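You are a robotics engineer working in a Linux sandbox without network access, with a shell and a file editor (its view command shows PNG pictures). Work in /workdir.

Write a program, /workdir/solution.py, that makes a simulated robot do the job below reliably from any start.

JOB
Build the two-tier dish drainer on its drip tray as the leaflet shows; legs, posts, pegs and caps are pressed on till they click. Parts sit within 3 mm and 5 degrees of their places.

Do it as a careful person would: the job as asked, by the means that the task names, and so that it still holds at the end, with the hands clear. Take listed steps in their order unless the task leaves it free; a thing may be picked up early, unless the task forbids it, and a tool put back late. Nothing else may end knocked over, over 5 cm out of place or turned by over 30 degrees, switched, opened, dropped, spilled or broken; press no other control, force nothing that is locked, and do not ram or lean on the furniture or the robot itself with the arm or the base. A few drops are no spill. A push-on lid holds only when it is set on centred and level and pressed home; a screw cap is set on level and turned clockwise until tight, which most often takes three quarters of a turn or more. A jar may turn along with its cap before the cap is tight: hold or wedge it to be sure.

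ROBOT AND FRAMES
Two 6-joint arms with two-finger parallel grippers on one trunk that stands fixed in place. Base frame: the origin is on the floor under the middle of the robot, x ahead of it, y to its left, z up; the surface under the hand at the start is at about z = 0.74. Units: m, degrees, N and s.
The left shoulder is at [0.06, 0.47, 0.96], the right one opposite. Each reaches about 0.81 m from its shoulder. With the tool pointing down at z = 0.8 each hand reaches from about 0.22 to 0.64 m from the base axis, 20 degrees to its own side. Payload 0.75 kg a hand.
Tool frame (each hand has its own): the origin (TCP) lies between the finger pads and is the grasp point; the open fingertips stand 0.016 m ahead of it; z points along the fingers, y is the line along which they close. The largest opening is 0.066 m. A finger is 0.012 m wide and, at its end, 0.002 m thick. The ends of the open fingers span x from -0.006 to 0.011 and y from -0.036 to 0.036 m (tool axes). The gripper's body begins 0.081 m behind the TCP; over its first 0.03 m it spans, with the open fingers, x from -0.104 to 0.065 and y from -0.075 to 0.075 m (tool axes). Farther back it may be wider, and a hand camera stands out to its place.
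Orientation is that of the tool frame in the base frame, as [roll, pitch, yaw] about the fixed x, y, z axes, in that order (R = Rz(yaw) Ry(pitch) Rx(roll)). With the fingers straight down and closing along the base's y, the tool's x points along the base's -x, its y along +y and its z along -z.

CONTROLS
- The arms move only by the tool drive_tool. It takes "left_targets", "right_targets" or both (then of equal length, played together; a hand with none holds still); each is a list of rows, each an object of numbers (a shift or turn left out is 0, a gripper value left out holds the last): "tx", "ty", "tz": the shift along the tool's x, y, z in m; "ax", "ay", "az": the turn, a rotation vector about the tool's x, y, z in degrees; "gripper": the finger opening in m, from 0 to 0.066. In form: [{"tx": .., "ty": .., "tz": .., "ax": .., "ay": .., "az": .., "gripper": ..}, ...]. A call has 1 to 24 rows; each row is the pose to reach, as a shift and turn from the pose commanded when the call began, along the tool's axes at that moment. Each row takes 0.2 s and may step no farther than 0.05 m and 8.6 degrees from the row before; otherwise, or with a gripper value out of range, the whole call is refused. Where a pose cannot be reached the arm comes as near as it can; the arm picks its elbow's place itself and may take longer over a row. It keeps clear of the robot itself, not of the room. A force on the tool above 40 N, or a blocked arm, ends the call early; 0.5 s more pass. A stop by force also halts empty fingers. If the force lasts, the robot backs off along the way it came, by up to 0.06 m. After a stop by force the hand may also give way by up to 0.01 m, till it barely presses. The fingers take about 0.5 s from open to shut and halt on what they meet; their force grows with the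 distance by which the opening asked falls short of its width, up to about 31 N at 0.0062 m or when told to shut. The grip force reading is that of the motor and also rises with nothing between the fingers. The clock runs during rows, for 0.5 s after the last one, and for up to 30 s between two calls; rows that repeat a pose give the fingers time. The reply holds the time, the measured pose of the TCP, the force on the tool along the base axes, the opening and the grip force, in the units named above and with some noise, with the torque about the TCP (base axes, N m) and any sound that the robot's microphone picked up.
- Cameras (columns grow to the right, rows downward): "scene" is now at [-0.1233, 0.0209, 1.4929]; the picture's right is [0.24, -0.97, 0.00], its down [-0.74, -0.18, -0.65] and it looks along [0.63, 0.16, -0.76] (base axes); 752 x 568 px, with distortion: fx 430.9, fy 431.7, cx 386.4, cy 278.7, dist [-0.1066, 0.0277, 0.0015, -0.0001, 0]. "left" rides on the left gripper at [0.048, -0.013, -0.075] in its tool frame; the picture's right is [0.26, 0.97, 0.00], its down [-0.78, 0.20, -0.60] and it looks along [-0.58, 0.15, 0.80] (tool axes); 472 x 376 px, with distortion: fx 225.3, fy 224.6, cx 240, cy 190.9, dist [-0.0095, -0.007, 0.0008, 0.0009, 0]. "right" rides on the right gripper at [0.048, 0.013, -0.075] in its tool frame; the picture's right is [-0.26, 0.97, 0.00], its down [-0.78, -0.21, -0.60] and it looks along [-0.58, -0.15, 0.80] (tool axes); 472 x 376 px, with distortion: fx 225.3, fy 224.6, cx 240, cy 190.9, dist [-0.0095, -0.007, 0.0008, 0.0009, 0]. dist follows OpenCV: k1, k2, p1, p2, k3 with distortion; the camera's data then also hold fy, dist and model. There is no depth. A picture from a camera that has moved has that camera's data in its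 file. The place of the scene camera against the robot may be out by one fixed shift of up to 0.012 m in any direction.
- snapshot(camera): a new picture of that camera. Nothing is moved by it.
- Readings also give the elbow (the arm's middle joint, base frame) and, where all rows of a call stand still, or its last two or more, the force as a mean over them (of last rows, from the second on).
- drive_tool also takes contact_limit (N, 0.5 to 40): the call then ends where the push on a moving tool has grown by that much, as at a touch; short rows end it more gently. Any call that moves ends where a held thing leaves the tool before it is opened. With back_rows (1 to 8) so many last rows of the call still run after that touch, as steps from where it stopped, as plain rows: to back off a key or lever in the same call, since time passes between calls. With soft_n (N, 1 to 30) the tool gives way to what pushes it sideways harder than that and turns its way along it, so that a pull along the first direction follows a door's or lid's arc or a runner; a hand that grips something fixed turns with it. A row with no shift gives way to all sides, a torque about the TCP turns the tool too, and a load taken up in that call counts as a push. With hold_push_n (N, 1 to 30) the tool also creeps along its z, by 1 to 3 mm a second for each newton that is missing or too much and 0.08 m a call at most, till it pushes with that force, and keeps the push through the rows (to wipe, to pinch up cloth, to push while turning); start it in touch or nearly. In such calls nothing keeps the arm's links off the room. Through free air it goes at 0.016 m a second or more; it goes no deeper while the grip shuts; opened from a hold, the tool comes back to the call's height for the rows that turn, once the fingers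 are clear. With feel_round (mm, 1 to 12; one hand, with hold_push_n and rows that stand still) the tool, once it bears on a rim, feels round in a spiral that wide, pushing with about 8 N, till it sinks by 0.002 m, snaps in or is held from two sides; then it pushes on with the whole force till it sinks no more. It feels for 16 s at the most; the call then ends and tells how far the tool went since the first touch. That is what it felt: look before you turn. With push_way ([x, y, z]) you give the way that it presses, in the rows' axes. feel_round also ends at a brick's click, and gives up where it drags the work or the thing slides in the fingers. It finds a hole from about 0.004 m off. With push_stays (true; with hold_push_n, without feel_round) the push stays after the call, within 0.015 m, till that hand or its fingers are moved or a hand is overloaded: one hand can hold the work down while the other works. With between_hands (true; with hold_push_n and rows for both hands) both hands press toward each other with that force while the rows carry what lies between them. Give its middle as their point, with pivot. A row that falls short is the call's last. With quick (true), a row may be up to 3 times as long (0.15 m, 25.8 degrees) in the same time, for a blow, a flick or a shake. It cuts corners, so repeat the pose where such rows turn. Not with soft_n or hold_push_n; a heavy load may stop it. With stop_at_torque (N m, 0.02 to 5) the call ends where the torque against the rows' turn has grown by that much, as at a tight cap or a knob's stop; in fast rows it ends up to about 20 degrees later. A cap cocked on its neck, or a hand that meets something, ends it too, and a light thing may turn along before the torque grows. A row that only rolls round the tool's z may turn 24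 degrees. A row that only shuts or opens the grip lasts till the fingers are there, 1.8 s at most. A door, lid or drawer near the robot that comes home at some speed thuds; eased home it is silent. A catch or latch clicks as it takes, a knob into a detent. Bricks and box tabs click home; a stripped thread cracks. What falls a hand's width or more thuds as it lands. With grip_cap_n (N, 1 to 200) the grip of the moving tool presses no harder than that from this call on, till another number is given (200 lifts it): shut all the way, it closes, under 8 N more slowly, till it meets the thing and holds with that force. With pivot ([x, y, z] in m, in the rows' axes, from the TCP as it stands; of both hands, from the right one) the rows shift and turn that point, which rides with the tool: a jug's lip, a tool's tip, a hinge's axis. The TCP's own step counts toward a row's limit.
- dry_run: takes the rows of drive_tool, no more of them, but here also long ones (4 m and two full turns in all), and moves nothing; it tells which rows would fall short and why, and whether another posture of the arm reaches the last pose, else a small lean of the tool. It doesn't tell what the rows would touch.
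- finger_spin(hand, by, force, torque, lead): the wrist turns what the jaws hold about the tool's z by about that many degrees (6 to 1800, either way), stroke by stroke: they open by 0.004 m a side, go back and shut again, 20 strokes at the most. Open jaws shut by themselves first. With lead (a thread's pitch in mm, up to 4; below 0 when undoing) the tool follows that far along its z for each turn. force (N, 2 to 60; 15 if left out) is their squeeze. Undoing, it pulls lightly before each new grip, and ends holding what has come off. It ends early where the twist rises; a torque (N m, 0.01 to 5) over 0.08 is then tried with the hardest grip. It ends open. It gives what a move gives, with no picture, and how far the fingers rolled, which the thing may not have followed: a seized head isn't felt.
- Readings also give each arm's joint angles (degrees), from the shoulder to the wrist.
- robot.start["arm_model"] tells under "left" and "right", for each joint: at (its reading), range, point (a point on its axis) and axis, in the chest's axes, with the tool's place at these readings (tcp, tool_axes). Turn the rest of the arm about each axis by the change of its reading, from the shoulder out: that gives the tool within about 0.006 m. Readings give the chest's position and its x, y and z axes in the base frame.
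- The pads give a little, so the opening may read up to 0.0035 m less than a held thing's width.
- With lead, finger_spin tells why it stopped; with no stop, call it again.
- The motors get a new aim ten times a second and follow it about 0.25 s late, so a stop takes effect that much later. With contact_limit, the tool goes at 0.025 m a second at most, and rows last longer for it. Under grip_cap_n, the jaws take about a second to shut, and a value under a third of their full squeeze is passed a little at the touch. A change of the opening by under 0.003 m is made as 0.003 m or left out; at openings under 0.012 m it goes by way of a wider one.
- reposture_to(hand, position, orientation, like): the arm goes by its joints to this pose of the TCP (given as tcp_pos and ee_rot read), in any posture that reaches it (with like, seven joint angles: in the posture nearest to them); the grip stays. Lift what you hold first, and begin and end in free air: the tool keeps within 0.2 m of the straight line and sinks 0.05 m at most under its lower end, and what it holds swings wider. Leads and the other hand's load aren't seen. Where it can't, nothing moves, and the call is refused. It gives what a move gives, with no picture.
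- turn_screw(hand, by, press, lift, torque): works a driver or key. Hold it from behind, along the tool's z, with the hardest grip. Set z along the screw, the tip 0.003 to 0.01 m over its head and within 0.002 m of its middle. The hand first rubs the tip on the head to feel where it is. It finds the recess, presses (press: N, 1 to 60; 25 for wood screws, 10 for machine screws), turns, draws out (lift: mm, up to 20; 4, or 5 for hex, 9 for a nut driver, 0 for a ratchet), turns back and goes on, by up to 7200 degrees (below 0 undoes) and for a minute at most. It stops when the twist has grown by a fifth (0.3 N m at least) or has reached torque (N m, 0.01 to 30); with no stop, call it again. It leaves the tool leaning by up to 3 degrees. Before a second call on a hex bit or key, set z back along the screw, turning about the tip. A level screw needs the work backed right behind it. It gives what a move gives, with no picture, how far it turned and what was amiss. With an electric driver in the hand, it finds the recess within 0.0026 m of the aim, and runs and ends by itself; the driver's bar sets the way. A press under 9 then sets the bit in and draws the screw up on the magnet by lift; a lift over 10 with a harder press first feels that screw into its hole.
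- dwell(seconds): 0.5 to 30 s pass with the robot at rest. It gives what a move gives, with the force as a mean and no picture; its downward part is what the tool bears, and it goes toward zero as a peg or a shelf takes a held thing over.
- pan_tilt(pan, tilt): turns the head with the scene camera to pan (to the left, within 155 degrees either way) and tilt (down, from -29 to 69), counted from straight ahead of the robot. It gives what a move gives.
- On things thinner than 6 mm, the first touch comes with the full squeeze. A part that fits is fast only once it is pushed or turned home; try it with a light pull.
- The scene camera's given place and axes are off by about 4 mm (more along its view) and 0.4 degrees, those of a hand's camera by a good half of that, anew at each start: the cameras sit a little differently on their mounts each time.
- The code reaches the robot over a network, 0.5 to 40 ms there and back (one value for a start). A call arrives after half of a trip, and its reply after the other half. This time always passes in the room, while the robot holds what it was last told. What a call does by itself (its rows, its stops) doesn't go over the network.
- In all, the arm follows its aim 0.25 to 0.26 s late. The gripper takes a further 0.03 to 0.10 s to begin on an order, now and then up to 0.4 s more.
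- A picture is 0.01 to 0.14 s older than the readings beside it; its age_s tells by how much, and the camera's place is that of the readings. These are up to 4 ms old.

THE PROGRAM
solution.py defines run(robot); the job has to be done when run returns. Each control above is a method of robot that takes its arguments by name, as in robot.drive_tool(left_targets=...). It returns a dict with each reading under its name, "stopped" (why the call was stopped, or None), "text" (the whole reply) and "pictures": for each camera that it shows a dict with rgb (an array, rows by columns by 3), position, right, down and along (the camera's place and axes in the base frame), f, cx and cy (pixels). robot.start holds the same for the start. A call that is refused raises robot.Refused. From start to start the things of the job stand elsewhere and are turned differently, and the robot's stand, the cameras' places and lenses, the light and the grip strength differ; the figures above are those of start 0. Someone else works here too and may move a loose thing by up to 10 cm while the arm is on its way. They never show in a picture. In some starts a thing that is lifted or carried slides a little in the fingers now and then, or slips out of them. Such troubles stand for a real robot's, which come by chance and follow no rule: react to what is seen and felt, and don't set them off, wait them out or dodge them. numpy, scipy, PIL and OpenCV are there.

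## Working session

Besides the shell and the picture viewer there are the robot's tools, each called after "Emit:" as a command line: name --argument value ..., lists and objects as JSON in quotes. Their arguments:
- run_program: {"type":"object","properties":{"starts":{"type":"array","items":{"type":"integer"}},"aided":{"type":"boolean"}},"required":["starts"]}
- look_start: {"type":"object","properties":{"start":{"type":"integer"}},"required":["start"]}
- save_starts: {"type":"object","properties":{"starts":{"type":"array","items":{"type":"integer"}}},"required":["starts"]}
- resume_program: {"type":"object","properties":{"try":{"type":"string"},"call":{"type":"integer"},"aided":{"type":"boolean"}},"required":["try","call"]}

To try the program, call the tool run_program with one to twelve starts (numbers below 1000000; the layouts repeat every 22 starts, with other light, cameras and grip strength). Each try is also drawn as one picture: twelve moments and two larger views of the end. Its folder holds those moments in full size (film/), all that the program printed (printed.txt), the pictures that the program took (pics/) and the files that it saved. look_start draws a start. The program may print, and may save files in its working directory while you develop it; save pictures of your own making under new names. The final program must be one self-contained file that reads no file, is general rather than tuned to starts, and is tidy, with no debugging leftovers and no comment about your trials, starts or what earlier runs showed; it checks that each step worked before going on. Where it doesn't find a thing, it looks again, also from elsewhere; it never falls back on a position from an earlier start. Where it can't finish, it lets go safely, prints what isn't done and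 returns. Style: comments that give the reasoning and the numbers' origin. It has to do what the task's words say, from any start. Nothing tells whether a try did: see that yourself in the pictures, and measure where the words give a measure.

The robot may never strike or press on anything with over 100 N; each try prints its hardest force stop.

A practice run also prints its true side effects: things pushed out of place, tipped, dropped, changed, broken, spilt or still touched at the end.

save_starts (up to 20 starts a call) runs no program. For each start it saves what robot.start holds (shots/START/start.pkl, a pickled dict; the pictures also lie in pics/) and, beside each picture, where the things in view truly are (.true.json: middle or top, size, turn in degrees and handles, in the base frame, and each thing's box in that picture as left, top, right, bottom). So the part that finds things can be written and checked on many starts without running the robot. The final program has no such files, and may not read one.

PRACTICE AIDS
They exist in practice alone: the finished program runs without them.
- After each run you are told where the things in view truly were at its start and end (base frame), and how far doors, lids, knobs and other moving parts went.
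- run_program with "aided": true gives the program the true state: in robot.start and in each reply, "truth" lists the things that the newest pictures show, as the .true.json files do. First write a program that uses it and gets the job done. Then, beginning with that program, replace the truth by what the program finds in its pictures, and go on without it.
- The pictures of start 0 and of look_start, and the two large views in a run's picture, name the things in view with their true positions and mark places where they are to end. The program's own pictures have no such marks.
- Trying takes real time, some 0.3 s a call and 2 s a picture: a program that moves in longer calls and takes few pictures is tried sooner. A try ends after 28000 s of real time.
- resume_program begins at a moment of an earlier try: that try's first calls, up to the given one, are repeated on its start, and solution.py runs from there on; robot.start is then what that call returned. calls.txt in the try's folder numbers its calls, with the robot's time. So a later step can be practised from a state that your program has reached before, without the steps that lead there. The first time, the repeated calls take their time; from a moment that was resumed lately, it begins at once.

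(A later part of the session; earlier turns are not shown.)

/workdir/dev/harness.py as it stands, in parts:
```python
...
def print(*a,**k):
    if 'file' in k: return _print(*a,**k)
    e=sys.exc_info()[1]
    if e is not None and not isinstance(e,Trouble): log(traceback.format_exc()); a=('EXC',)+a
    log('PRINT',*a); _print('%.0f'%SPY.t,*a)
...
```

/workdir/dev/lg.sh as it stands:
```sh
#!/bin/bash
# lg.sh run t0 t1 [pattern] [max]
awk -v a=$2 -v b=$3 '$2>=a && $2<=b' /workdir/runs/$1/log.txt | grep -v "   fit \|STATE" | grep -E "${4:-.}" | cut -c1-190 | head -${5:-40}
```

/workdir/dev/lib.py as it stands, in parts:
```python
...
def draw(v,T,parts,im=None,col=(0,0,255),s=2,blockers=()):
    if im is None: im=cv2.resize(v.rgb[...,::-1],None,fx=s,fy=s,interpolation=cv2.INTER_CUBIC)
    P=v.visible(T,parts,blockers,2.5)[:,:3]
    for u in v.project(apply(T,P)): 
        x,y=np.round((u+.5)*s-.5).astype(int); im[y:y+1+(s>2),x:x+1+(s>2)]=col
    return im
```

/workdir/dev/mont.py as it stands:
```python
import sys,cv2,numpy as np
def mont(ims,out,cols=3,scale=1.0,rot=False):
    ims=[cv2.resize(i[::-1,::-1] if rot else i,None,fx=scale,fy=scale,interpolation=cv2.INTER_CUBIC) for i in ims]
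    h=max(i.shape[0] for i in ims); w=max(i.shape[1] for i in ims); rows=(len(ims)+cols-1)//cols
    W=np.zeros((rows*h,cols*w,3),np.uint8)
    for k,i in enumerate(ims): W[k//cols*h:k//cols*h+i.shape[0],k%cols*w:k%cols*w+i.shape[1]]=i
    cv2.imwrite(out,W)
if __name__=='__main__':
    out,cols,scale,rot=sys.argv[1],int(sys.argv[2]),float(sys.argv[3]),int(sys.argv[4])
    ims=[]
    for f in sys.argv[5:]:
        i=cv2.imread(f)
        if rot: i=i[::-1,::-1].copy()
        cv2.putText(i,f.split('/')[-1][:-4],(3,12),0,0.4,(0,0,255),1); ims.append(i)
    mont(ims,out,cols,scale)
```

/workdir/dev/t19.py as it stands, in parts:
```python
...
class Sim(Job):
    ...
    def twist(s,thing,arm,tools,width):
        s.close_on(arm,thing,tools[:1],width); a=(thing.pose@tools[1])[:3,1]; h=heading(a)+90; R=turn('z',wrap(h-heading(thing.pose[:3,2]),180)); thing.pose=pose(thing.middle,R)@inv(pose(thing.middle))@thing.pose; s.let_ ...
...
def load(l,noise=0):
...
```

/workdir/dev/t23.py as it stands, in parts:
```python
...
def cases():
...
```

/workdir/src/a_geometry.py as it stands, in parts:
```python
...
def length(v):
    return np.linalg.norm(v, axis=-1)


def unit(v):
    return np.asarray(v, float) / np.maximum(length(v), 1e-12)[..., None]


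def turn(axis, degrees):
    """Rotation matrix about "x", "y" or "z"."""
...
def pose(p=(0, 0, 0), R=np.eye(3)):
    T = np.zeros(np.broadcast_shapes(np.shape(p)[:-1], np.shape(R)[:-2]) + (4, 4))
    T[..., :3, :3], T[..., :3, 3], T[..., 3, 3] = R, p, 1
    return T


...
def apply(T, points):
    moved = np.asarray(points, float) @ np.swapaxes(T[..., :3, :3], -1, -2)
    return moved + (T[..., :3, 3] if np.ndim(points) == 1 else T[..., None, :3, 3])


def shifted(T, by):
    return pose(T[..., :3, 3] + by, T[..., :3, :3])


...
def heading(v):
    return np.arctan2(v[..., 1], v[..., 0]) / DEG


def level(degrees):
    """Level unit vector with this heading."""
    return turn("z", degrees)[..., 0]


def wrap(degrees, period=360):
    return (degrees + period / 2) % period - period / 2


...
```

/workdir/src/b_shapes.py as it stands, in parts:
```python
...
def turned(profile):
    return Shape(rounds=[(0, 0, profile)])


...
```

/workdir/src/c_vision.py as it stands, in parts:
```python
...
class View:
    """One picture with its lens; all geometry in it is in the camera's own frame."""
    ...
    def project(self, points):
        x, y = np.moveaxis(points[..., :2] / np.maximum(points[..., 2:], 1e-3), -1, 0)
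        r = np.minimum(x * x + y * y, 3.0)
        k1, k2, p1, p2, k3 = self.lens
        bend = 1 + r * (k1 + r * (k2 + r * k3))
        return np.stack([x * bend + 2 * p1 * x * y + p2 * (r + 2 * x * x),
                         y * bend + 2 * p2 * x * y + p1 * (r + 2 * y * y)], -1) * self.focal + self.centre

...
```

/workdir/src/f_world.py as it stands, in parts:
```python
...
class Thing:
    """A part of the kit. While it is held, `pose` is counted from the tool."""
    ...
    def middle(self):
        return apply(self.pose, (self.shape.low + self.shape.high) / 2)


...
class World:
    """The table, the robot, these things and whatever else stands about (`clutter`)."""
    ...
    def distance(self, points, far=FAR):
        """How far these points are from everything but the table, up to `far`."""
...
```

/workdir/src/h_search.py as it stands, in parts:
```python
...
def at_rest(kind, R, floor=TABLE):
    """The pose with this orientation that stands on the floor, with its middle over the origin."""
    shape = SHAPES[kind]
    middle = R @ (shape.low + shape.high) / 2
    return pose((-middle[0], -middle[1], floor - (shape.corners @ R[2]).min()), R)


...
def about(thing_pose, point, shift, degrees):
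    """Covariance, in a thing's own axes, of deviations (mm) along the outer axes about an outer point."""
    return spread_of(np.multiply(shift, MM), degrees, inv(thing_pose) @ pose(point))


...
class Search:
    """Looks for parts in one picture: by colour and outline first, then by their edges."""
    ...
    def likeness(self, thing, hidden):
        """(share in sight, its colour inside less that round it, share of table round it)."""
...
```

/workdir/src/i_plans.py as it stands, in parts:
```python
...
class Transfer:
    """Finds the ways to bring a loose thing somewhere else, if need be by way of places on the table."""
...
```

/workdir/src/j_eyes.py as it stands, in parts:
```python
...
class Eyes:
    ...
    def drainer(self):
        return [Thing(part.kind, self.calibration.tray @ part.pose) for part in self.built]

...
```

```bash
cd /workdir; dev/lg.sh 025_start105 0 2000 "MOVE cap|INJECT|PRINT" 12; grep -n "fit .* cap" runs/025_start105/log.txt | sed -n 1,40p | cut -c1-110; cat dev/lib.py; du -sh runs; df -h . | tail -1
```

```text
 45  113.3 ===== MOVE cap [652.3 131.5 750.4] axis [0. 0. 1.] left lean 38 at [0, 0, 10] to [430, 500, 740][0.0, 0.0, 1.0] 
136  275.1 INJECT drop at row 19 of 24
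137  280.4 PRINT Looking the work over: the leg slipped out of the left hand
564  977.2 INJECT drop at row 1 of 24
565  979.3 PRINT Looking the work over: the peg slipped out of the left hand
635 1102.9 INJECT drop at row 9 of 24
636 1106.4 PRINT Looking the work over: the peg slipped out of the right hand
677 1169.5 ===== MOVE cap [ 584.8 -152.5  750.4] axis [-0.  0.  1.] right lean 38 at [0, 0, 10] to seat [ 75.   65.  195.7]
684 1185.6 INJECT drop at row 1 of 24
685 1187.3 PRINT Looking the work over: the cap slipped out of the right hand
690 1195.1 ===== MOVE cap [ 582.1 -151.6  750.4] axis [-0.  0.  1.] right lean 48 at [0, 0, 10] to seat [ 75.   65.  195.7]
715 1235.7 ===== MOVE cap [430.9 500.8 750.5] axis [0. 0. 1.] left lean 12 at [0, 0, 10] to seat [-145.    65.   195.7]
22: 48  129.9   fit 17 cap share 0.80 n 77 off [-0.5 -0.1 -0.4 -0.1 -0.2 -3.5] 0.1s
25: 54  138.4   fit 18 cap share 0.78 n 77 off [-0.1  0.3  0.9 -0.1 -1.   0. ] 0.1s
27: 57  147.9   fit 19 cap share 0.88 n 75 off [ 0.1 -0.2  0.2 -1.7 -1.6  0. ] 0.1s
621:679 1179.0   fit 318 cap share 0.84 n 76 off [ 0.5  0.1 -0.4  0.  -0.1 -8. ] 0.1s
624:684 1185.6   fit 319 cap share 0.96 n 76 off [ 0.4  0.8  0.2  1.2 -0.3  0. ] 0.1s
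633:693 1205.5   fit 322 cap share 0.86 n 82 off [-0.8 -1.1 -0.3  0.  -0.3 -8. ] 0.1s
636:698 1211.8   fit 323 cap share 0.88 n 81 off [ 0.5  0.9 -0.1  1.6 -0.5 -0. ] 0.1s
638:701 1218.6   fit 324 cap share 0.84 n 81 off [-0.2 -0.2  0.4  1.5  0.1 -0. ] 0.1s
640:701 1218.6   fit 325 cap share 0.84 n 81 off [-0.   0.   0.   0.2  0.1 -0. ] 0.1s
643:705 1224.5   fit 327 cap share 0.75 n 81 off [-0.3 -0.6  0.2 -1.7  0.5 -0. ] 0.1s
647:709 1229.8   fit 329 cap share 0.76 n 82 off [-0.6 -0.9  0.1  0.3  0.6 -0. ] 0.1s
652:714 1235.7   fit 330 cap share 0.93 n 83 off [-0.9  2.2 -1.3  0.2 -0.2 -0. ] 0.1s
655:715 1235.7   fit 331 cap share 0.63 n 1743 off [-0.4 -0.5  1.  -0.2  0.2  0.1] 0.3s
657:719 1248.3   fit 332 cap share 0.86 n 67 off [ 2.4 -0.8 -0.  -0.  -0.  -0.7] 0.1s
659:721 1250.4   fit 333 cap share 0.88 n 68 off [-0.3 -0.1  0.  -0.1  0.1  0.1] 0.1s
661:723 1252.5   fit 334 cap share 0.89 n 64 off [ 0.1 -0.2 -0.1 -0.   0.  -0.1] 0.1s
664:728 1258.8   fit 335 cap share 0.94 n 56 off [-0.6  0.5  0.6 -0.3  0.1 -0. ] 0.1s
666:731 1266.2   fit 336 cap share 0.95 n 55 off [ 0.1 -0.3  0.9  1.7  0.5  0. ] 0.1s
668:731 1266.2   fit 337 cap share 0.96 n 55 off [0.  0.  0.1 0.9 0.4 0. ] 0.1s
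670:731 1266.2   fit 338 cap share 0.68 n 339 off [-0.7  0.1 -0.6  0.2  0.4  0.1] 0.2s
671:733 1268.0   fit 339 cap share 0.97 n 54 off [-0.   0.1 -0.   0.7  0.2  0. ] 0.1s
673:733 1268.0   fit 340 cap share 0.69 n 386 off [-0.7 -0.  -0.3  0.1  0.3  0.1] 0.2s
675:737 1272.5   fit 341 cap share 0.90 n 54 off [-0.1  0.2 -0.1  1.1  0.6  0. ] 0.1s
677:739 1274.0   fit 342 cap share 0.91 n 55 off [ 0.9 -1.8  2.1  0.2  0.2  0. ] 0.1s
682:744 1279.2   fit 343 cap share 0.93 n 62 off [-0.   1.1 -1.3 -0.3 -0.8 -0. ] 0.1s
685:745 1279.2   fit 344 cap share 0.61 n 1792 off [-0.6 -0.2  1.  -0.2  0.2  0. ] 0.3s
687:748 1289.8   fit 345 cap share 0.84 n 62 off [ 0.2  1.4 -1.4 -0.1 -0.1  1.7] 0.1s
689:750 1291.9   fit 346 cap share 0.88 n 64 off [ 0.1 -0.7 -0.9 -0.1 -0.1  0.1] 0.1s
691:752 1294.0   fit 347 cap share 0.88 n 67 off [-0.2 -0.4 -0.3  0.  -0.   1.4] 0.1s
693:755 1301.0   fit 348 cap share 0.91 n 66 off [-0.9  2.8  0.7 -0.1 -0.   4.1] 0.1s
696:760 1307.3   fit 349 cap share 0.93 n 51 off [-0.6 -1.6  2.4  0.3  0.3  0.2] 0.1s
698:763 1314.3   fit 350 cap share 0.83 n 51 off [ 0.1 -0.3  0.1  0.1 -0.   0. ] 0.1s
700:763 1314.3   fit 351 cap share 0.83 n 51 off [ 0.  -0.   0.   0.1 -0.1  0. ] 0.1s
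702:763 1314.3   fit 352 cap share 0.68 n 1517 off [-0.7 -0.1  0.1 -0.3  0.3  0.1] 0.3s
703:766 1317.7   fit 353 cap share 0.95 n 52 off [-0.2  0.6 -0.6  1.2  1.4 -0. ] 0.1s
705:766 1317.7   fit 354 cap share 0.67 n 1519 off [-0.7 -0.2  0.  -0.2  0.2  0. ] 0.3s
707:770 1322.8   fit 355 cap share 0.81 n 51 off [ 0.9 -1.1  1.4 -0.   0.2  0. ] 0.1s
712:775 1328.2   fit 356 cap share 0.75 n 61 off [ 1.4 -0.2 -0.3  1.1 -0.4 -0. ] 0.1s
715:776 1328.2   fit 357 cap share 0.63 n 1598 off [-0.4 -0.5  0.6 -0.1  0.2  0. ] 0.4s
717:781 1343.9   fit 358 cap share 0.87 n 67 off [ 0.7 -0.9 -2.  -0.1 -0.3  0. ] 0.1s
import glob,pickle,json,sys,time
for _f in sorted(glob.glob('/workdir/src/*.py')): exec(compile(open(_f).read(),_f,'exec'))
from mont import mont
np.set_printoptions(suppress=True,linewidth=170,precision=2)
def draw(v,T,parts,im=None,col=(0,0,255),s=2,blockers=()):
    if im is None: im=cv2.resize(v.rgb[...,::-1],None,fx=s,fy=s,interpolation=cv2.INTER_CUBIC)
    P=v.visible(T,parts,blockers,2.5)[:,:3]
    for u in v.project(apply(T,P)): 
        x,y=np.round((u+.5)*s-.5).astype(int); im[y:y+1+(s>2),x:x+1+(s>2)]=col
    return im
6.4G	runs
/dev/vda        252G  8.1G   74G  10% /
```

```bash
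cd /workdir; dev/lg.sh 025_start105 1330 2500 "MOVE cap|INJECT|PRINT" 8; grep -n "fit .* cap" runs/025_start105/log.txt | sed -n 41,70p | cut -c1-110
```

```text
788 1354.3 INJECT drop at row 17 of 24
789 1359.5 PRINT Looking the work over: the cap slipped out of the left hand
795 1368.2 ===== MOVE cap [ 414.7 -157.6  750.5] axis [-0.  0.  1.] left lean 48 at [0, 0, 10] to seat [-145.   -65.   195.7]
839 1452.5 PRINT Looking the work over: the left arm stopped: stopped in row 5 (left hand): the force on the tool passed its limit at 42 N (the readings are from after the stop); the command
845 1461.7 PRINT Looking the work over: the left hand has no room
847 1461.7 PRINT Looking the work over: the left hand has no room
849 1461.7 PRINT Looking the work over: the left hand has no room
851 1461.7 PRINT Looking the work over: the left hand has no room
720:788 1354.3   fit 359 cap share 0.94 n 56 off [ 0.2  0.1  1.6 -2.4 -0.  -0. ] 0.1s
725:794 1368.2   fit 360 cap share 0.63 n 1786 off [-0.3 -0.4  0.7 -0.1  0.2  0. ] 0.3s
727:795 1368.2   fit 361 cap share 0.63 n 1788 off [-0.3 -0.4  0.7 -0.1  0.2  0. ] 0.4s
729:802 1402.2   fit 362 cap share 0.61 n 82 off [-4.2 -0.3  1.5  0.  -0.   1.4] 0.1s
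731:804 1406.2   fit 363 cap share 0.64 n 81 off [ 0.5  0.8  0.6 -0.1  0.   0.1] 0.1s
734:809 1412.7   fit 364 cap share 0.64 n 82 off [ 3.8 -3.2 -0.6 -1.6 -2.2 -0.1] 0.1s
735:809 1412.7   fit 365 cap share 0.64 n 58 off [ 3.2 -4.2 10.   5.1  4.6  0. ] 0.1s
736:809 1412.7   fit 366 cap share 0.70 n 54 off [ 3.6 -5.7 12.9 -0.6 -0.   0.1] 0.1s
737:809 1412.7   fit 367 cap share 0.71 n 53 off [-2.2  1.9  5.3  6.6  6.  -0. ] 0.1s
738:809 1412.7   fit 368 cap share 0.71 n 50 off [-1.3  0.5  6.4 -2.2 -1.   0. ] 0.1s
739:809 1412.7   fit 369 cap share 0.59 n 55 off [-1.   1.3 -0.2 -8.  -5.9  0.2] 0.1s
740:809 1412.7   fit 370 cap share 0.70 n 59 off [-1.8  2.8  6.3 13.  10.1 -0. ] 0.1s
741:809 1412.7   fit 371 cap share 0.67 n 78 off [ 2.5 -1.1 -3.8 11.1  9.5 -0. ] 0.1s
742:809 1412.7   fit 372 cap share 0.71 n 65 off [-0.1  0.6  4.6 -5.6 -5.3 -0. ] 0.1s
743:809 1412.7   fit 373 cap share 0.69 n 79 off [ 6.1 -5.5 -1.1 -6.5 -6.1 -0.1] 0.1s
744:809 1412.7   fit 374 cap share 0.57 n 74 off [  3.2  -3.2   3.7 -23.8 -20.6  -0. ] 0.1s
745:809 1412.7   fit 375 cap share 0.31 n 103 off [ 3.7 -6.8 -3.8 -2.9  0.5  0.1] 0.1s
746:809 1412.7   fit 376 cap share 0.49 n 80 off [ 6.5 -5.9  4.9 10.4  9.8 -0.1] 0.1s
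747:809 1412.7   fit 377 cap share 0.59 n 74 off [ 1.2 -0.8  3.   7.4  7.  -0. ] 0.1s
748:809 1412.7   fit 378 cap share 0.60 n 72 off [ 0.6 -0.8  1.7  2.4  2.8 -0. ] 0.1s
749:809 1412.7   fit 379 cap share 0.61 n 71 off [ 2.2 -2.8  1.5 -9.3 -7.2  0. ] 0.1s
750:809 1412.7   fit 380 cap share 0.65 n 44 off [-0.6 -2.6 -9.3  0.1  1.3  0.1] 0.1s
751:809 1412.7   fit 381 cap share 0.71 n 58 off [ 3.7 -5.3  5.3 -4.8 -3.2  0. ] 0.1s
753:813 1426.8   fit 382 cap share 0.69 n 82 off [ 1.8 -1.3 -0.7 -1.5 -1.4  0.1] 0.1s
755:813 1426.8   fit 383 cap share 0.69 n 84 off [ 0.8 -0.6 -0.4 -1.1 -0.8  0.1] 0.1s
757:813 1426.8   fit 384 cap share 0.68 n 652 off [0.2 0.3 0.2 0.3 0.2 0.1] 0.2s
758:815 1428.6   fit 385 cap share 0.76 n 83 off [ 0.1 -0.1  0.2  0.4  0.4 -0. ] 0.1s
760:815 1428.6   fit 386 cap share 0.66 n 668 off [ 0.  -0.5  0.   0.   0.1 -0.1] 0.2s
762:819 1433.2   fit 387 cap share 0.71 n 81 off [ 0.3 -0.3 -0.3  0.4  0.2 -0. ] 0.1s
764:821 1434.5   fit 388 cap share 0.71 n 83 off [ 0.2 -0.2 -0.  -0.6 -0.6  0. ] 0.1s
```

```bash
cd /workdir/dev; cat > t40.py <<'E'
from lib import *
import re,os
kind=sys.argv[1]
if kind=='cap': SHAPES['cap']=turned([(float(sys.argv[2]),3),(float(sys.argv[2]),0), (12.05, 0), (12.05, 13), (11.3, 17), (7.8, 19.6), (4, 20.7), (0, 21)])
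res=[]
for run in sorted(glob.glob('../runs/02[0-5]_*')):
    L=open(run+'/log.txt').read().split('\n')
    for a,b in zip(L,L[1:]):
        m=re.search(r'fit (\d+) %s share'%kind,a)
        if m and ' loose' in b:
            d=pickle.load(open(run+'/fit%03d.pkl'%int(m[1]),'rb')); v=View(d['pic']); v.pose=d['pose']; v.free=d['free']
            th=Thing(kind,v.pose@d['expected'])
            if th.pose[2,2]<.9: continue
            S=Search(v); out=[]
            for R in (np.eye(3),turn('x',180)):
                R=R@th.pose[:3,:3]; w=Thing(kind,pose(th.middle-R@(th.shape.low+th.shape.high)/2,R))
                f=v.fit([(w.shape,np.eye(4))],inv(v.pose)@w.pose,about(w.pose,w.middle,(5,5,.8),(.5,.5,8)),[(SHAPES[k],T) for k,T in d['blockers']])
                out+=[f.share,S.likeness(Thing(kind,v.pose@f.pose),np.zeros(v.free.shape,bool))[1]]
            res.append((out[0]+2*out[1]-out[2]-2*out[3],run[8:],m[1],np.round(out,2)))
res.sort(key=lambda r:r[0]); print(len(res))
for r in res[:8]+res[-2:]: print('%.2f'%r[0],*r[1:])
E
python t40.py cap 6.1; python t40.py cup
```

```text
61
-0.08 025_start105 362 [0.61 0.74 0.69 0.74]
0.01 025_start105 363 [0.64 0.64 0.63 0.64]
0.34 020_start66 190 [0.74 0.73 0.43 0.71]
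0.37 025_start105 347 [0.88 0.77 0.57 0.74]
0.40 022_start68 277 [0.93 0.8  0.58 0.78]
0.40 025_start105 333 [0.88 0.82 0.56 0.78]
0.40 025_start105 334 [0.89 0.82 0.56 0.78]
0.41 024_start93 222 [0.88 0.76 0.52 0.73]
0.88 024_start88 235 [0.8  0.72 0.4  0.48]
0.94 024_start93 231 [0.88 0.73 0.39 0.5 ]
25
0.30 020_start66 89 [0.8  0.79 0.73 0.67]
0.33 024_start88 97 [0.81 0.82 0.73 0.69]
0.34 024_start93 23 [0.81 0.73 0.72 0.6 ]
0.37 024_start93 22 [0.8  0.73 0.68 0.61]
0.37 025_start105 130 [0.85 0.87 0.74 0.74]
0.48 022_start68 97 [0.98 0.76 0.95 0.54]
0.55 024_start93 91 [0.82 0.87 0.7  0.65]
0.55 022_start68 96 [0.98 0.77 0.93 0.52]
1.44 022_start74 102 [0.91 0.89 0.43 0.41]
1.44 022_start67 104 [0.99 0.74 0.46 0.29]
```

```bash
cd /workdir/dev; cat > t41.py <<'E'
from lib import *
SHAPES['cap']=turned([(6.1,3),(6.1,0), (12.05, 0), (12.05, 13), (11.3, 17), (7.8, 19.6), (4, 20.7), (0, 21)])
ims=[]
for n in (362,363,364,382):
    d=pickle.load(open('../runs/025_start105/fit%03d.pkl'%n,'rb')); v=View(d['pic']); v.pose=d['pose']; v.free=d['free']
    th=Thing('cap',v.pose@d['fit']); R=turn('x',180)@th.pose[:3,:3]; w=Thing('cap',pose(th.middle-R@(th.shape.low+th.shape.high)/2,R))
    f=v.fit([(w.shape,np.eye(4))],inv(v.pose)@w.pose,about(w.pose,w.middle,(5,5,3),(8,8,8)),[])
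    print(f.share,(v.pose@f.pose)[:3,2:].T)
    u=v.project(apply(inv(v.pose),th.middle)).astype(int); s=4
    im=draw(v,f.pose,[(w.shape,np.eye(4))],s=s); ims.append(im[max(0,(u[1]-40)*s):(u[1]+40)*s,(u[0]-40)*s:(u[0]+40)*s])
cv2.imwrite('/tmp/a.png',np.hstack(ims))
E
python t41.py
```

```text
0.6971767347275377 [[ 0.01 -0.01 -1.  ]
 [ 0.41 -0.16  0.76]]
0.6436970128021228 [[ 0.06 -0.02 -1.  ]
 [ 0.41 -0.16  0.76]]
0.6602455957463135 [[-0.13  0.   -0.99]
 [ 0.42 -0.16  0.8 ]]
0.7584741695185883 [[-0.22 -0.1  -0.97]
 [ 0.4   0.2   0.99]]
```

View /tmp/a.png

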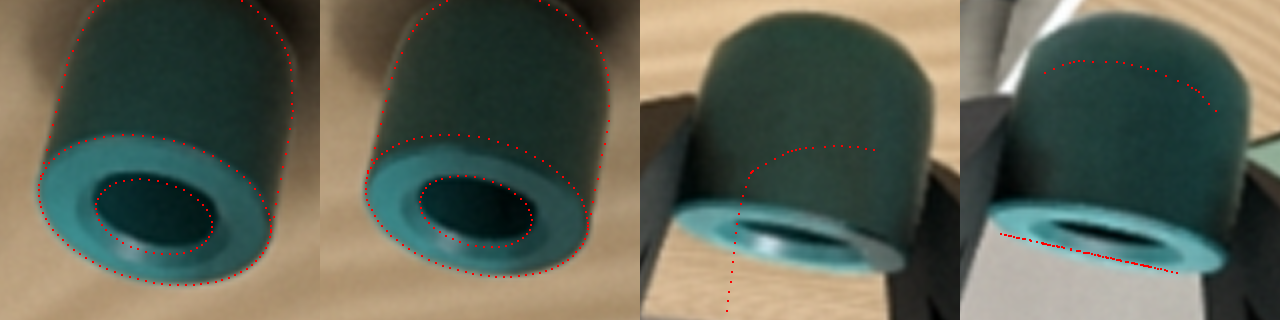

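```bash
cd /workdir/runs; for r in 01[7-9]_* 02[0-4]_*; do echo "$r $(grep -c INJECT $r/log.txt) $(grep PRINT $r/log.txt | sed 's/.*PRINT //; s/Looking the work over: //; s/the //g' | cut -c1-42 | uniq -c | sed 's/^ *1 //; s/^ *//' | head -6 | tr '\n' '|')"; done | cut -c1-250
```

```text
017_start44 0 
017_start45 0 
017_start46 0 
017_start47 0 
017_start48 0 
017_start49 0 
017_start50 0 
017_start51 0 
017_start52 0 
017_start53 0 
017_start54 0 
018_start66 0 fingers did not close on peg as they shoul|drainer is not where it was|CRASH Traceback (most recent call last):|built 4 of 18, cpu 68|
018_start70 0 left hand has no room|drainer is not where it was|CRASH Traceback (most recent call last):|built 0 of 18, cpu 47|
018_start74 0 6 right camera does not find tray|built 0 of 18, cpu 34|
018_start83 0 left hand has no room|CRASH Traceback (most recent call last):|built 0 of 18, cpu 34|
019_start66 0 
019_start70 0 
020_start66 0 3 left hand has no room|right arm cannot go straight on|built 18 of 18, cpu 107|
020_start69 0 right hand has no room|CRASH Traceback (most recent call last):|built 0 of 18, cpu 24|
020_start72 0 right hand has no room|right arm stopped: stopped in row 12 (righ|CRASH Traceback (most recent call last):|built 12 of 18, cpu 79|
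020_start74 0 4 left hand has no room|right hand has no room|CRASH Traceback (most recent call last):|built 14 of 18, cpu 84|
020_start76 0 2 right hand has no room|left hand has no room|right hand has no room|right arm does not come to its place|CRASH Traceback (most recent call last):|built 11 of 18, cpu 81|
021_start74 0 
022_start67 0 cap slipped out of right hand|3 no cap can be brought to its seat|built 17 of 18, cpu 162|
022_start68 0 4 there is no way for right arm|built 18 of 18, cpu 153|
022_start69 0 leg is not where it was|left hand has no room|no post can be brought to its seat|left arm stopped: stopped in row 1 (left h|built 18 of 18, cpu 179|
022_start72 0 leg is not where it was|leg slipped out of right hand|3 no leg can be brought to its seat|built 3 of 18, cpu 105|
022_start74 0 leg is not where it was|glass tier does not go home|left arm stopped: out of reach|built 18 of 18, cpu 157|
024_start101 0 built 18 of 18, cpu 123|
024_start88 0 built 18 of 18, cpu 135|
024_start93 0 built 18 of 18, cpu 122|
024_start95 0 peg slipped out of right hand|post has slid too far in fingers to be pre|2 post is not where it was|2 no post can be brought to its seat|post is not where it was|no post can be brought to its seat|
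024_start99 0 left hand has no room|leg is not where it was|2 no leg can be brought to its seat|built 3 of 18, cpu 85|
```

```bash
cd /workdir/runs; for r in 022_start67 022_start72 024_start95; do echo == $r; grep -v "   fit \|STATE" $r/log.txt | grep -B4 -A5 "slipped out" | cut -c1-230; done; cat 022_start67/printed.txt | tail -5 | cut -c1-300
```

```text
== 022_start67
644 1043.6  loose [ 352.4 -133.1  748.5] hd 167 lead 0.00 truth- [-1.4 -0.9  2.5] tilt 0
647 1048.0  closed 22.9 off [ 0.7  0.4  0.9 -0.3  0.  -0.2] q [ 53.7  37.4  96.1 -16.6  48.  104.8]
649 1050.0  load open 22.9 F 25 truth- [-1.1 -1.2  0.9] tilt 0
650 1051.6    [drive_tool] stopped in row 5 (right hand): the held thing left the tool; the commanded pose is now the measured one | stopped in row 5 (right hand): the held thing left the tool; the commanded pose is now the measur
650 1051.6 PRINT Looking the work over: the cap slipped out of the right hand
651 1052.3    [reposture_to] None | heard: thud, thud, thud
655 1059.7 stock 0s {} {'cap': 1}
657 1061.3 stock 0s {} {'cap': 1}
659 1063.2 stock 0s {} {'cap': 1}
659 1063.2 stock 0s {'fallen': True} {'cap': 1}
== 022_start72
106  229.5  loose [278.3 104.4 761.9] hd -41 lead 0.00 truth- [-0.3  1.6 -0.9] tilt 0
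109  233.8  closed 19.9 off [-0.5  0.   0.  -0.2 -0.3 -0.2] q [ 67.3  52.3  66.3   9.3  38.  -19.2]
111  235.9  load open 19.9 F 30 truth- [-0.9  2.1 -2. ] tilt 1
112  239.4    [drive_tool] stopped in row 14 (right hand): the held thing left the tool; the commanded pose is now the measured one | heard: thud / stopped in row 14 (right hand): the held thing left the tool; the commanded pose i
112  239.4 PRINT Looking the work over: the leg slipped out of the right hand
117  248.1 stock 3s {} {'leg': 1}
119  252.5 stock 2s {} {'post': 1}
123  259.0 ===== MOVE leg [285.5  18.5 750.3] axis [ 0.9  0.4 -0. ] left lean 58 at [0, 0, 19] to seat [-145.  -65.   10.]
126  267.7  loose [284.5  19.  749.8] hd 22 lead 0.21 truth- [-0.5  3.   1.2] tilt 90
131  276.1  closed 19.9 off [-0.3  1.2  0.2 -0.1 -0.1  0.1] q [-51.1  53.4  70.2 -32.3  70.  -57.9]
== 024_start95
 83  198.0 ===== MOVE peg [636.4 -65.1 749.4] axis [-1.  -0.3 -0.1] right lean -45 at [0, 0, 30] to [280, -200, 740][0.0, 0.0, 1.0] 
 85  205.8  loose [636.3 -64.2 749.4] hd -165 lead 1.35 truth- None
 89  212.2  closed 20.0 off [-0.8 -0.5 -0.1 -0.1 -0.  -0.3] q [ 40.3  65.1  53.  -51.8  24.2  66. ]
 90  214.7    [drive_tool] stopped in row 7 (right hand): the held thing left the tool; the commanded pose is now the measured one | stopped in row 7 (right hand): the held thing left the tool; the commanded pose is now the measur
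 90  214.7 PRINT Looking the work over: the peg slipped out of the right hand
 97  225.8 ===== MOVE peg [642.1 -30.6 749.6] axis [-0.9 -0.4 -0.1] right lean 52 at [0, 0, 30] tip to [280, 50, 740][0.0, 0.0, 1.0] 
100  240.3  loose [644.3 -31.5 749.2] hd -154 lead 1.32 truth- None
103  244.9  closed 19.4 off [ 0.6  0.  -0.1  0.   0.1  0.1] q [  36.7   69.4   41.8    1.7   25.1 -167.7]
105  246.8  load open 18.8 F 21 truth- None
109  262.6  load open 18.8 F 21 truth- None
1052 Looking the work over: the cap slipped out of the right hand
1184 Looking the work over: no cap can be brought to its seat
1314 Looking the work over: no cap can be brought to its seat
1427 Looking the work over: no cap can be brought to its seat
1477 built 17 of 18, cpu 162
```

```bash
cd /workdir; ls shots | tr '\n' ' '; cat dev/t19.py | head -50; cat dev/truthw.py
```

```text
0 1 10 11 110 111 112 113 114 115 116 117 118 119 12 120 121 122 123 124 125 126 127 128 129 13 14 15 16 17 18 19 2 20 21 3 4 5 6 7 8 9 from lib import *
np.seterr(all='ignore')
def fake_follow(self,w,opening=None,pace=1.,push=None):
    self.reading=np.array(w[-1])-self.errors[:6]; self.slow=getattr(self,'slow',0)+(pace<0.3 and len(w)>0 and opening is not None)
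    if opening is not None: self.opening=opening
Arm.follow=fake_follow
class Sim(Job):
    out=''
    def survey(s):
        for a in s.arms: s.park(a)
        for t in s.all:
            if t not in s.loose and not any(a.load is not None and a.load.was is t for a in s.arms): s.loose.append(t)
    def scene(s,p): return None
    def take_stock(s,x): pass
    def search_closely(s,n): pass
    def recover(s):
        for a in s.arms:
            if a.tool[2,3]<TABLE+.27: a.slide(a.raised(a.tool,HOVER))
        s.survey()
        for a in s.arms:
            if a.load is not None: s.put_away(a)
    def see_loose(s,a,t): pass
    def see_load(s,a,v): return True
    def close_on(s,arm,thing,grasp,width):
        tool=s.best_tool(arm,s.world.without(thing),thing.pose@grasp,width); s.worst=rate(arm,s.world.without(thing),tool[None],width)[0]
        s.travel(arm,arm.joints(s.clear_of(arm,tool,thing)),min(width+CLEAR,WIDE)); arm.slide(tool); arm.opening=width-.001; return tool
    def take(s,arm,thing,k):
        g=GRASPS[thing.kind]; tool=s.close_on(arm,thing,g.poses[k],g.widths[k]); arm.load=Thing(thing.kind,inv(tool)@thing.pose); arm.load.was=thing; arm.source=thing.pose; s.loose.remove(thing); arm.slide(arm.raised(arm.tool,HOVER))
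        s.out+=' %s:%s%.0f'%(thing.kind[:3],arm.name[0],g.leans[k])+('' if is_round(thing.kind) else str(g.points[k][:2].astype(int).tolist()))+('!%.0f'%s.worst if s.worst>3 else '')
    def put_down(s,arm,T):
        tool=s.bring_over(arm,T)[0]; arm.slide(tool); t=arm.load.was; t.pose=T; s.loose.append(t); s.let_go(arm,t,arm.opening+.001); s.out+='>(%.0f,%.0f)'%tuple(t.middle[:2]*100)
    def fit_on(s,arm,seat):
        T=s.calibration.tray@seat; tool=s.bring_over(arm,T,arm.load.kind in PRESSED)[0]; w=rate(arm,s.world,tool[None],arm.opening+.001,arm.load.kind in PRESSED)[0]; s.out+='^%.0f'%w if w>3 else ''
        arm.slide(tool); s.all.remove(arm.load.was); k=arm.load.kind; s.built.append(Thing(k,seat)); s.let_go(arm,Thing(k,T),arm.opening+.001)
    def twist(s,thing,arm,tools,width):
        s.close_on(arm,thing,tools[:1],width); a=(thing.pose@tools[1])[:3,1]; h=heading(a)+90; R=turn('z',wrap(h-heading(thing.pose[:3,2]),180)); thing.pose=pose(thing.middle,R)@inv(pose(thing.middle))@thing.pose; s.let_go(arm,thing,.03); s.out+=' TWIST '+thing.kind
Arm.reset_aim=lambda s:None; Arm.grip=lambda s,o:setattr(s,'opening',o); Arm.look=lambda s:None
import lib; lib.Search=lambda v:None
def load(l,noise=0):
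    d=pickle.load(open(f'../shots/{l}/start.pkl','rb'))
    class R: start=d; Refused=KeyError
    J=Sim(R); th,gaps,bare=pickle.load(open(f'/tmp/w{l}.pkl','rb')); C=Clutter.__new__(Clutter); C.gaps,C.bare=gaps,bare; J.clutter=C
    J.calibration.place[:]=(*th[0][1][:2,3],heading(th[0][1][:3,0])); J.all=[Thing(k,T) for k,T in th[1:]]; J.built=[Thing('tray',np.eye(4))]
    r=np.random.default_rng(noise+100*l)
    if noise:
        for a in J.arms: a.errors[:6]=r.normal(size=6)*(1.5,.7,.7,2.5,1.5,1.5); a.errors[12:]=r.normal(size=3)*(.005,.004,.002)
    return J
if __name__=='__main__':
  for l in map(int,sys.argv[2:]):
    t0=time.time(); J=load(l,int(sys.argv[1])); lib.print=lambda x:setattr(J,'out',J.out+' [%s]'%(x[23:] if isinstance(sys.exc_info()[1],Trouble) else __import__('traceback').format_exc())); J.work()
KIND={'drip tray':'tray','plate tier':'plate tier','glass tier':'glass tier','short leg':'leg','long post':'post','cutlery cup':'cup','corner cap':'cap'}
def from_truth(t):
    k=KIND.get(t['name'],'peg' if 'peg' in t['name'] else None)
    if k is None: return None
    c=np.array(t['centre']); S=SHAPES[k]
    if t['tilt']>45:
        R=turn('z',t['yaw']+180)@turn('y',90); return Thing(k,pose(np.r_[c[:2],t['foot_top_z'][0]+S.high[0]]-R[:,2]*S.high[2]/2,R))
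    return Thing(k,pose(np.r_[c[:2],t['foot_top_z'][0]],turn('z',t['yaw'])))
def truth_things(s):
    seen={}
    for c in ('scene','left','right'):
        for t in json.load(open(f'/workdir/shots/{s}/pics/000_{c}.true.json'))['things']: seen[(t['name'],tuple(t['centre']))]=t
    return [t for t in map(from_truth,seen.values()) if t]
```

```bash
cd /workdir/dev; ls /tmp/w*.pkl | wc -l; cat > t42.py <<'E'
# where parts end when moved or dropped, and whether they can be had
from t19 import *
from collections import Counter
mode,n=sys.argv[1],int(sys.argv[2]); tally=Counter(); bad=[]; t0=time.time()
for l in range(22):
    J=load(l); r=np.random.default_rng(l); J.loose=list(J.all); everything=list(J.loose)
    for i in range(n):
        kind='leg' if mode=='moved' else r.choice(['leg','leg','post','post','peg','cap','cup'])
        order=list(STEPS); early=order[:order.index(kind)]
        J.built=[Thing('tray',np.eye(4))]+[Thing(k,s) for k in early for s in STEPS[k]]; J.loose=[t for t in everything if t.kind not in early]
        ts=[t for t in J.loose if t.kind==kind]
        if not ts: continue
        old=ts[r.integers(len(ts))]; J.loose.remove(old); W=J.world
        def at(R,p): return shifted(at_rest(kind,R),p*(1,1,0))
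        def gap(T): return W.distance(apply(T,SKINS[kind])).min()
        for _ in range(50):
            yaw=r.uniform(0,360); R=turn('z',yaw)@turn('y',90+DIP.get(kind,0))
            if mode=='moved': T=at(old.pose[:3,:3],old.middle+level(yaw)*r.uniform(.06,.1))
            else: T=at(R,old.middle+r.normal(size=3)*.025+(.02*unit(J.drainer[0].middle-old.middle)))
            if gap(T)>(.01 if mode=='moved' else 0) and Thing(kind,T).middle[0]>EDGE+.02: break
        else: continue
        if mode!='moved':
            for _ in range(int(r.exponential(.05)/.002)):
                if gap(shifted(T,.002*level(yaw+90)))<0: break
                T=shifted(T,.002*level(yaw+90))
        t=Thing(kind,T); J.loose.append(t); far=min(length((t.middle-a.origin)[:2]) for a in J.arms)
        if t.middle[0]<EDGE: res='floor'
        else:
            tr=Transfer(J.arms,J.world,t); bare=Transfer(J.arms,World(J.drainer,J.clutter),t)
            if np.isfinite(tr.first.min()): res='ok'
            elif np.isfinite(bare.first.min()): res='room'
            elif tr.twist() is not None or bare.twist() is not None: res='twist'
            else:
                P=apply(T,SKINS[kind]); res='far' if far>.7 else 'drainer' if World(J.drainer).distance(P).min()<.03 else 'clutter' if J.clutter.distance(P).min()<.04 else 'other'
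                bad.append('%s %s L%d %s far %.0f across %.0f'%(res,kind,l,np.round(t.middle[:2]*1e3),far*1e3,abs(wrap(heading(T[:3,2])-heading(t.middle-min(J.arms,key=lambda a:length(t.middle-a.origin)).origin),180))))
        tally[res]+=1
print(dict(tally),'%.0fs'%(time.time()-t0)); print('\n'.join(sorted(bad)[:int(sys.argv[3])]))
E
(timeout 560 python t42.py moved 12 20 > /tmp/m.txt &  timeout 560 python t42.py drop 10 30 > /tmp/d.txt; wait); cat /tmp/m.txt /tmp/d.txt
```

```text
22
{'ok': 252, 'far': 8, 'room': 1, 'twist': 2, 'drainer': 1} 19s
drainer leg L13 [617.  48.] far 699 across 75
far leg L1 [658.  -3.] far 758 across 20
far leg L11 [642.  -9.] far 743 across 0
far leg L11 [662. -59.] far 729 across 13
far leg L11 [715.  51.] far 777 across 71
far leg L15 [602.  17.] far 706 across 69
far leg L15 [678.  -6.] far 773 across 34
far leg L15 [695. -69.] far 751 across 39
far leg L2 [665.  -4.] far 764 across 29
{'ok': 164, 'far': 18, 'floor': 4, 'twist': 8, 'drainer': 5, 'room': 9} 46s
drainer peg L12 [ 659. -132.] far 688 across 9
drainer post L11 [578.  73.] far 653 across 42
drainer post L6 [604.  47.] far 689 across 52
drainer post L9 [598. 102.] far 652 across 53
drainer post L9 [634.  77.] far 696 across 45
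far cap L16 [ 670. -115.] far 705 across 41
far cup L0 [625.  46.] far 706 across 27
far cup L0 [634.  62.] far 705 across 12
far cup L0 [674. 104.] far 715 across 68
far leg L1 [713.  30.] far 787 across 65
far leg L11 [662.  15.] far 755 across 40
far leg L2 [701.  11.] far 788 across 83
far peg L12 [713. -76.] far 763 across 50
far peg L2 [ 798. -375.] far 744 across 43
far peg L6 [ 830. -407.] far 773 across 82
far peg L7 [ 673. -113.] far 709 across 39
far peg L7 [651. -50.] far 725 across 43
far post L17 [796. 537.] far 739 across 82
far post L21 [637.  66.] far 704 across 3
far post L21 [647.  84.] far 703 across 61
far post L21 [653.  63.] far 719 across 70
far post L21 [683.  73.] far 738 across 63
far post L6 [706. 160.] far 717 across 72
```

```bash
cd /workdir/dev; python - <<'E'
s=open('t42.py').read()
s=s.replace("bad.append('%s %s L%d %s far %.0f across %.0f'%(res,","""def can(w):
                    x=Transfer(J.arms,w,t); return 'G' if np.isfinite(x.first.min()) else 'T' if x.twist() is not None else '-'
                why='empty %s drainer %s clutter %s'%(can(World([])),can(World(J.drainer)),can(World([],J.clutter))); cases.append((l,kind,T,[(x.kind,x.pose) for x in J.built],[(x.kind,x.pose) for x in J.loose[:-1]]))
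                bad.append('%s %s %s L%d %s far %.0f across %.0f'%(why,res,""").replace("bad=[];","bad=[]; cases=[];")
s+="pickle.dump(cases,open('/tmp/cases_%s.pkl'%mode,'wb'))\n"
open('t42.py','w').write(s)
E
(timeout 560 python t42.py moved 12 20 > /tmp/m.txt &  timeout 560 python t42.py drop 25 70 > /tmp/d.txt; wait); cat /tmp/m.txt /tmp/d.txt
```

```text
{'ok': 252, 'far': 8, 'room': 1, 'twist': 2, 'drainer': 1} 20s
empty - drainer - clutter - far leg L1 [658.  -3.] far 758 across 20
empty - drainer - clutter - far leg L11 [642.  -9.] far 743 across 0
empty - drainer - clutter - far leg L11 [715.  51.] far 777 across 71
empty - drainer - clutter - far leg L15 [678.  -6.] far 773 across 34
empty - drainer - clutter - far leg L15 [695. -69.] far 751 across 39
empty - drainer - clutter - far leg L2 [665.  -4.] far 764 across 29
empty G drainer - clutter G far leg L11 [662. -59.] far 729 across 13
empty T drainer - clutter T drainer leg L13 [617.  48.] far 699 across 75
empty T drainer - clutter T far leg L15 [602.  17.] far 706 across 69
{'ok': 409, 'far': 35, 'floor': 11, 'room': 23, 'twist': 24, 'drainer': 16, 'clutter': 2, 'other': 1} 134s
empty - drainer - clutter - far cup L13 [ 844. -469.] far 784 across 88
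empty - drainer - clutter - far leg L1 [696.  56.] far 759 across 64
empty - drainer - clutter - far leg L1 [713.  30.] far 787 across 65
empty - drainer - clutter - far leg L11 [662.  15.] far 755 across 40
empty - drainer - clutter - far leg L2 [642.  16.] far 739 across 80
empty - drainer - clutter - far leg L2 [701.  11.] far 788 across 83
empty - drainer - clutter - far peg L12 [ 690. -115.] far 724 across 73
empty - drainer - clutter - far peg L12 [ 750. -110.] far 778 across 80
empty - drainer - clutter - far peg L12 [713. -76.] far 763 across 50
empty - drainer - clutter - far peg L2 [ 746. -238.] far 725 across 73
empty - drainer - clutter - far peg L2 [ 798. -375.] far 744 across 43
empty - drainer - clutter - far peg L6 [ 830. -407.] far 773 across 82
empty - drainer - clutter - far post L14 [794. 175.] far 792 across 71
empty - drainer - clutter - far post L16 [788. 161.] far 791 across 70
empty - drainer - clutter - far post L17 [796. 537.] far 739 across 82
empty - drainer - clutter - far post L21 [653.  63.] far 719 across 70
empty - drainer - clutter - far post L21 [663.  87.] far 715 across 78
empty - drainer - clutter - far post L21 [683.  73.] far 738 across 63
empty - drainer - clutter - far post L6 [706. 160.] far 717 across 72
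empty G drainer - clutter - drainer post L9 [634.  77.] far 696 across 45
empty G drainer - clutter G clutter peg L18 [ 649. -165.] far 663 across 6
empty G drainer - clutter G drainer cap L1 [ 626. -102.] far 675 across 68
empty G drainer - clutter G drainer leg L1 [608.  54.] far 688 across 28
empty G drainer - clutter G drainer peg L11 [ 559. -301.] far 526 across 28
empty G drainer - clutter G drainer peg L12 [ 641. -167.] far 655 across 78
empty G drainer - clutter G drainer peg L12 [ 659. -115.] far 697 across 46
empty G drainer - clutter G drainer peg L12 [ 659. -132.] far 688 across 9
empty G drainer - clutter G drainer post L14 [595.  78.] far 663 across 30
empty G drainer - clutter G drainer post L6 [604.  47.] far 689 across 52
empty G drainer - clutter G drainer post L9 [598. 102.] far 652 across 53
empty G drainer - clutter G drainer post L9 [598. 110.] far 647 across 31
empty G drainer - clutter G far cap L16 [ 670. -115.] far 705 across 41
empty G drainer - clutter G far cap L16 [ 672. -121.] far 704 across 16
empty G drainer - clutter G far cup L0 [625.  46.] far 706 across 27
empty G drainer - clutter G far cup L0 [634.  62.] far 705 across 12
empty G drainer - clutter G far cup L0 [674. 104.] far 715 across 68
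empty G drainer - clutter G far peg L12 [ 710. -169.] far 716 across 29
empty G drainer - clutter G far post L12 [627.  48.] far 707 across 38
empty G drainer - clutter G far post L18 [664. -96.] far 711 across 17
empty G drainer - clutter G far post L21 [637.  66.] far 704 across 3
empty G drainer - clutter G far post L7 [620. -27.] far 714 across 79
empty G drainer - clutter G other peg L18 [ 662. -150.] far 682 across 36
empty G drainer G clutter - drainer post L14 [629. 115.] far 671 across 72
empty G drainer G clutter G drainer post L11 [578.  73.] far 653 across 42
empty G drainer G clutter G drainer post L5 [632. 149.] far 656 across 11
empty G drainer G clutter T drainer post L14 [590. 105.] far 644 across 36
empty G drainer T clutter G drainer post L8 [587. 253.] far 570 across 19
empty T drainer - clutter - far peg L18 [ 693. -116.] far 725 across 64
empty T drainer - clutter - far post L12 [668.  77.] far 724 across 59
empty T drainer - clutter - far post L21 [647.  84.] far 703 across 61
empty T drainer - clutter T far leg L2 [615.   9.] far 722 across 79
empty T drainer - clutter T far peg L7 [ 673. -113.] far 709 across 39
empty T drainer - clutter T far peg L7 [651. -50.] far 725 across 43
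empty T drainer T clutter - clutter post L12 [712. 249.] far 688 across 76
```

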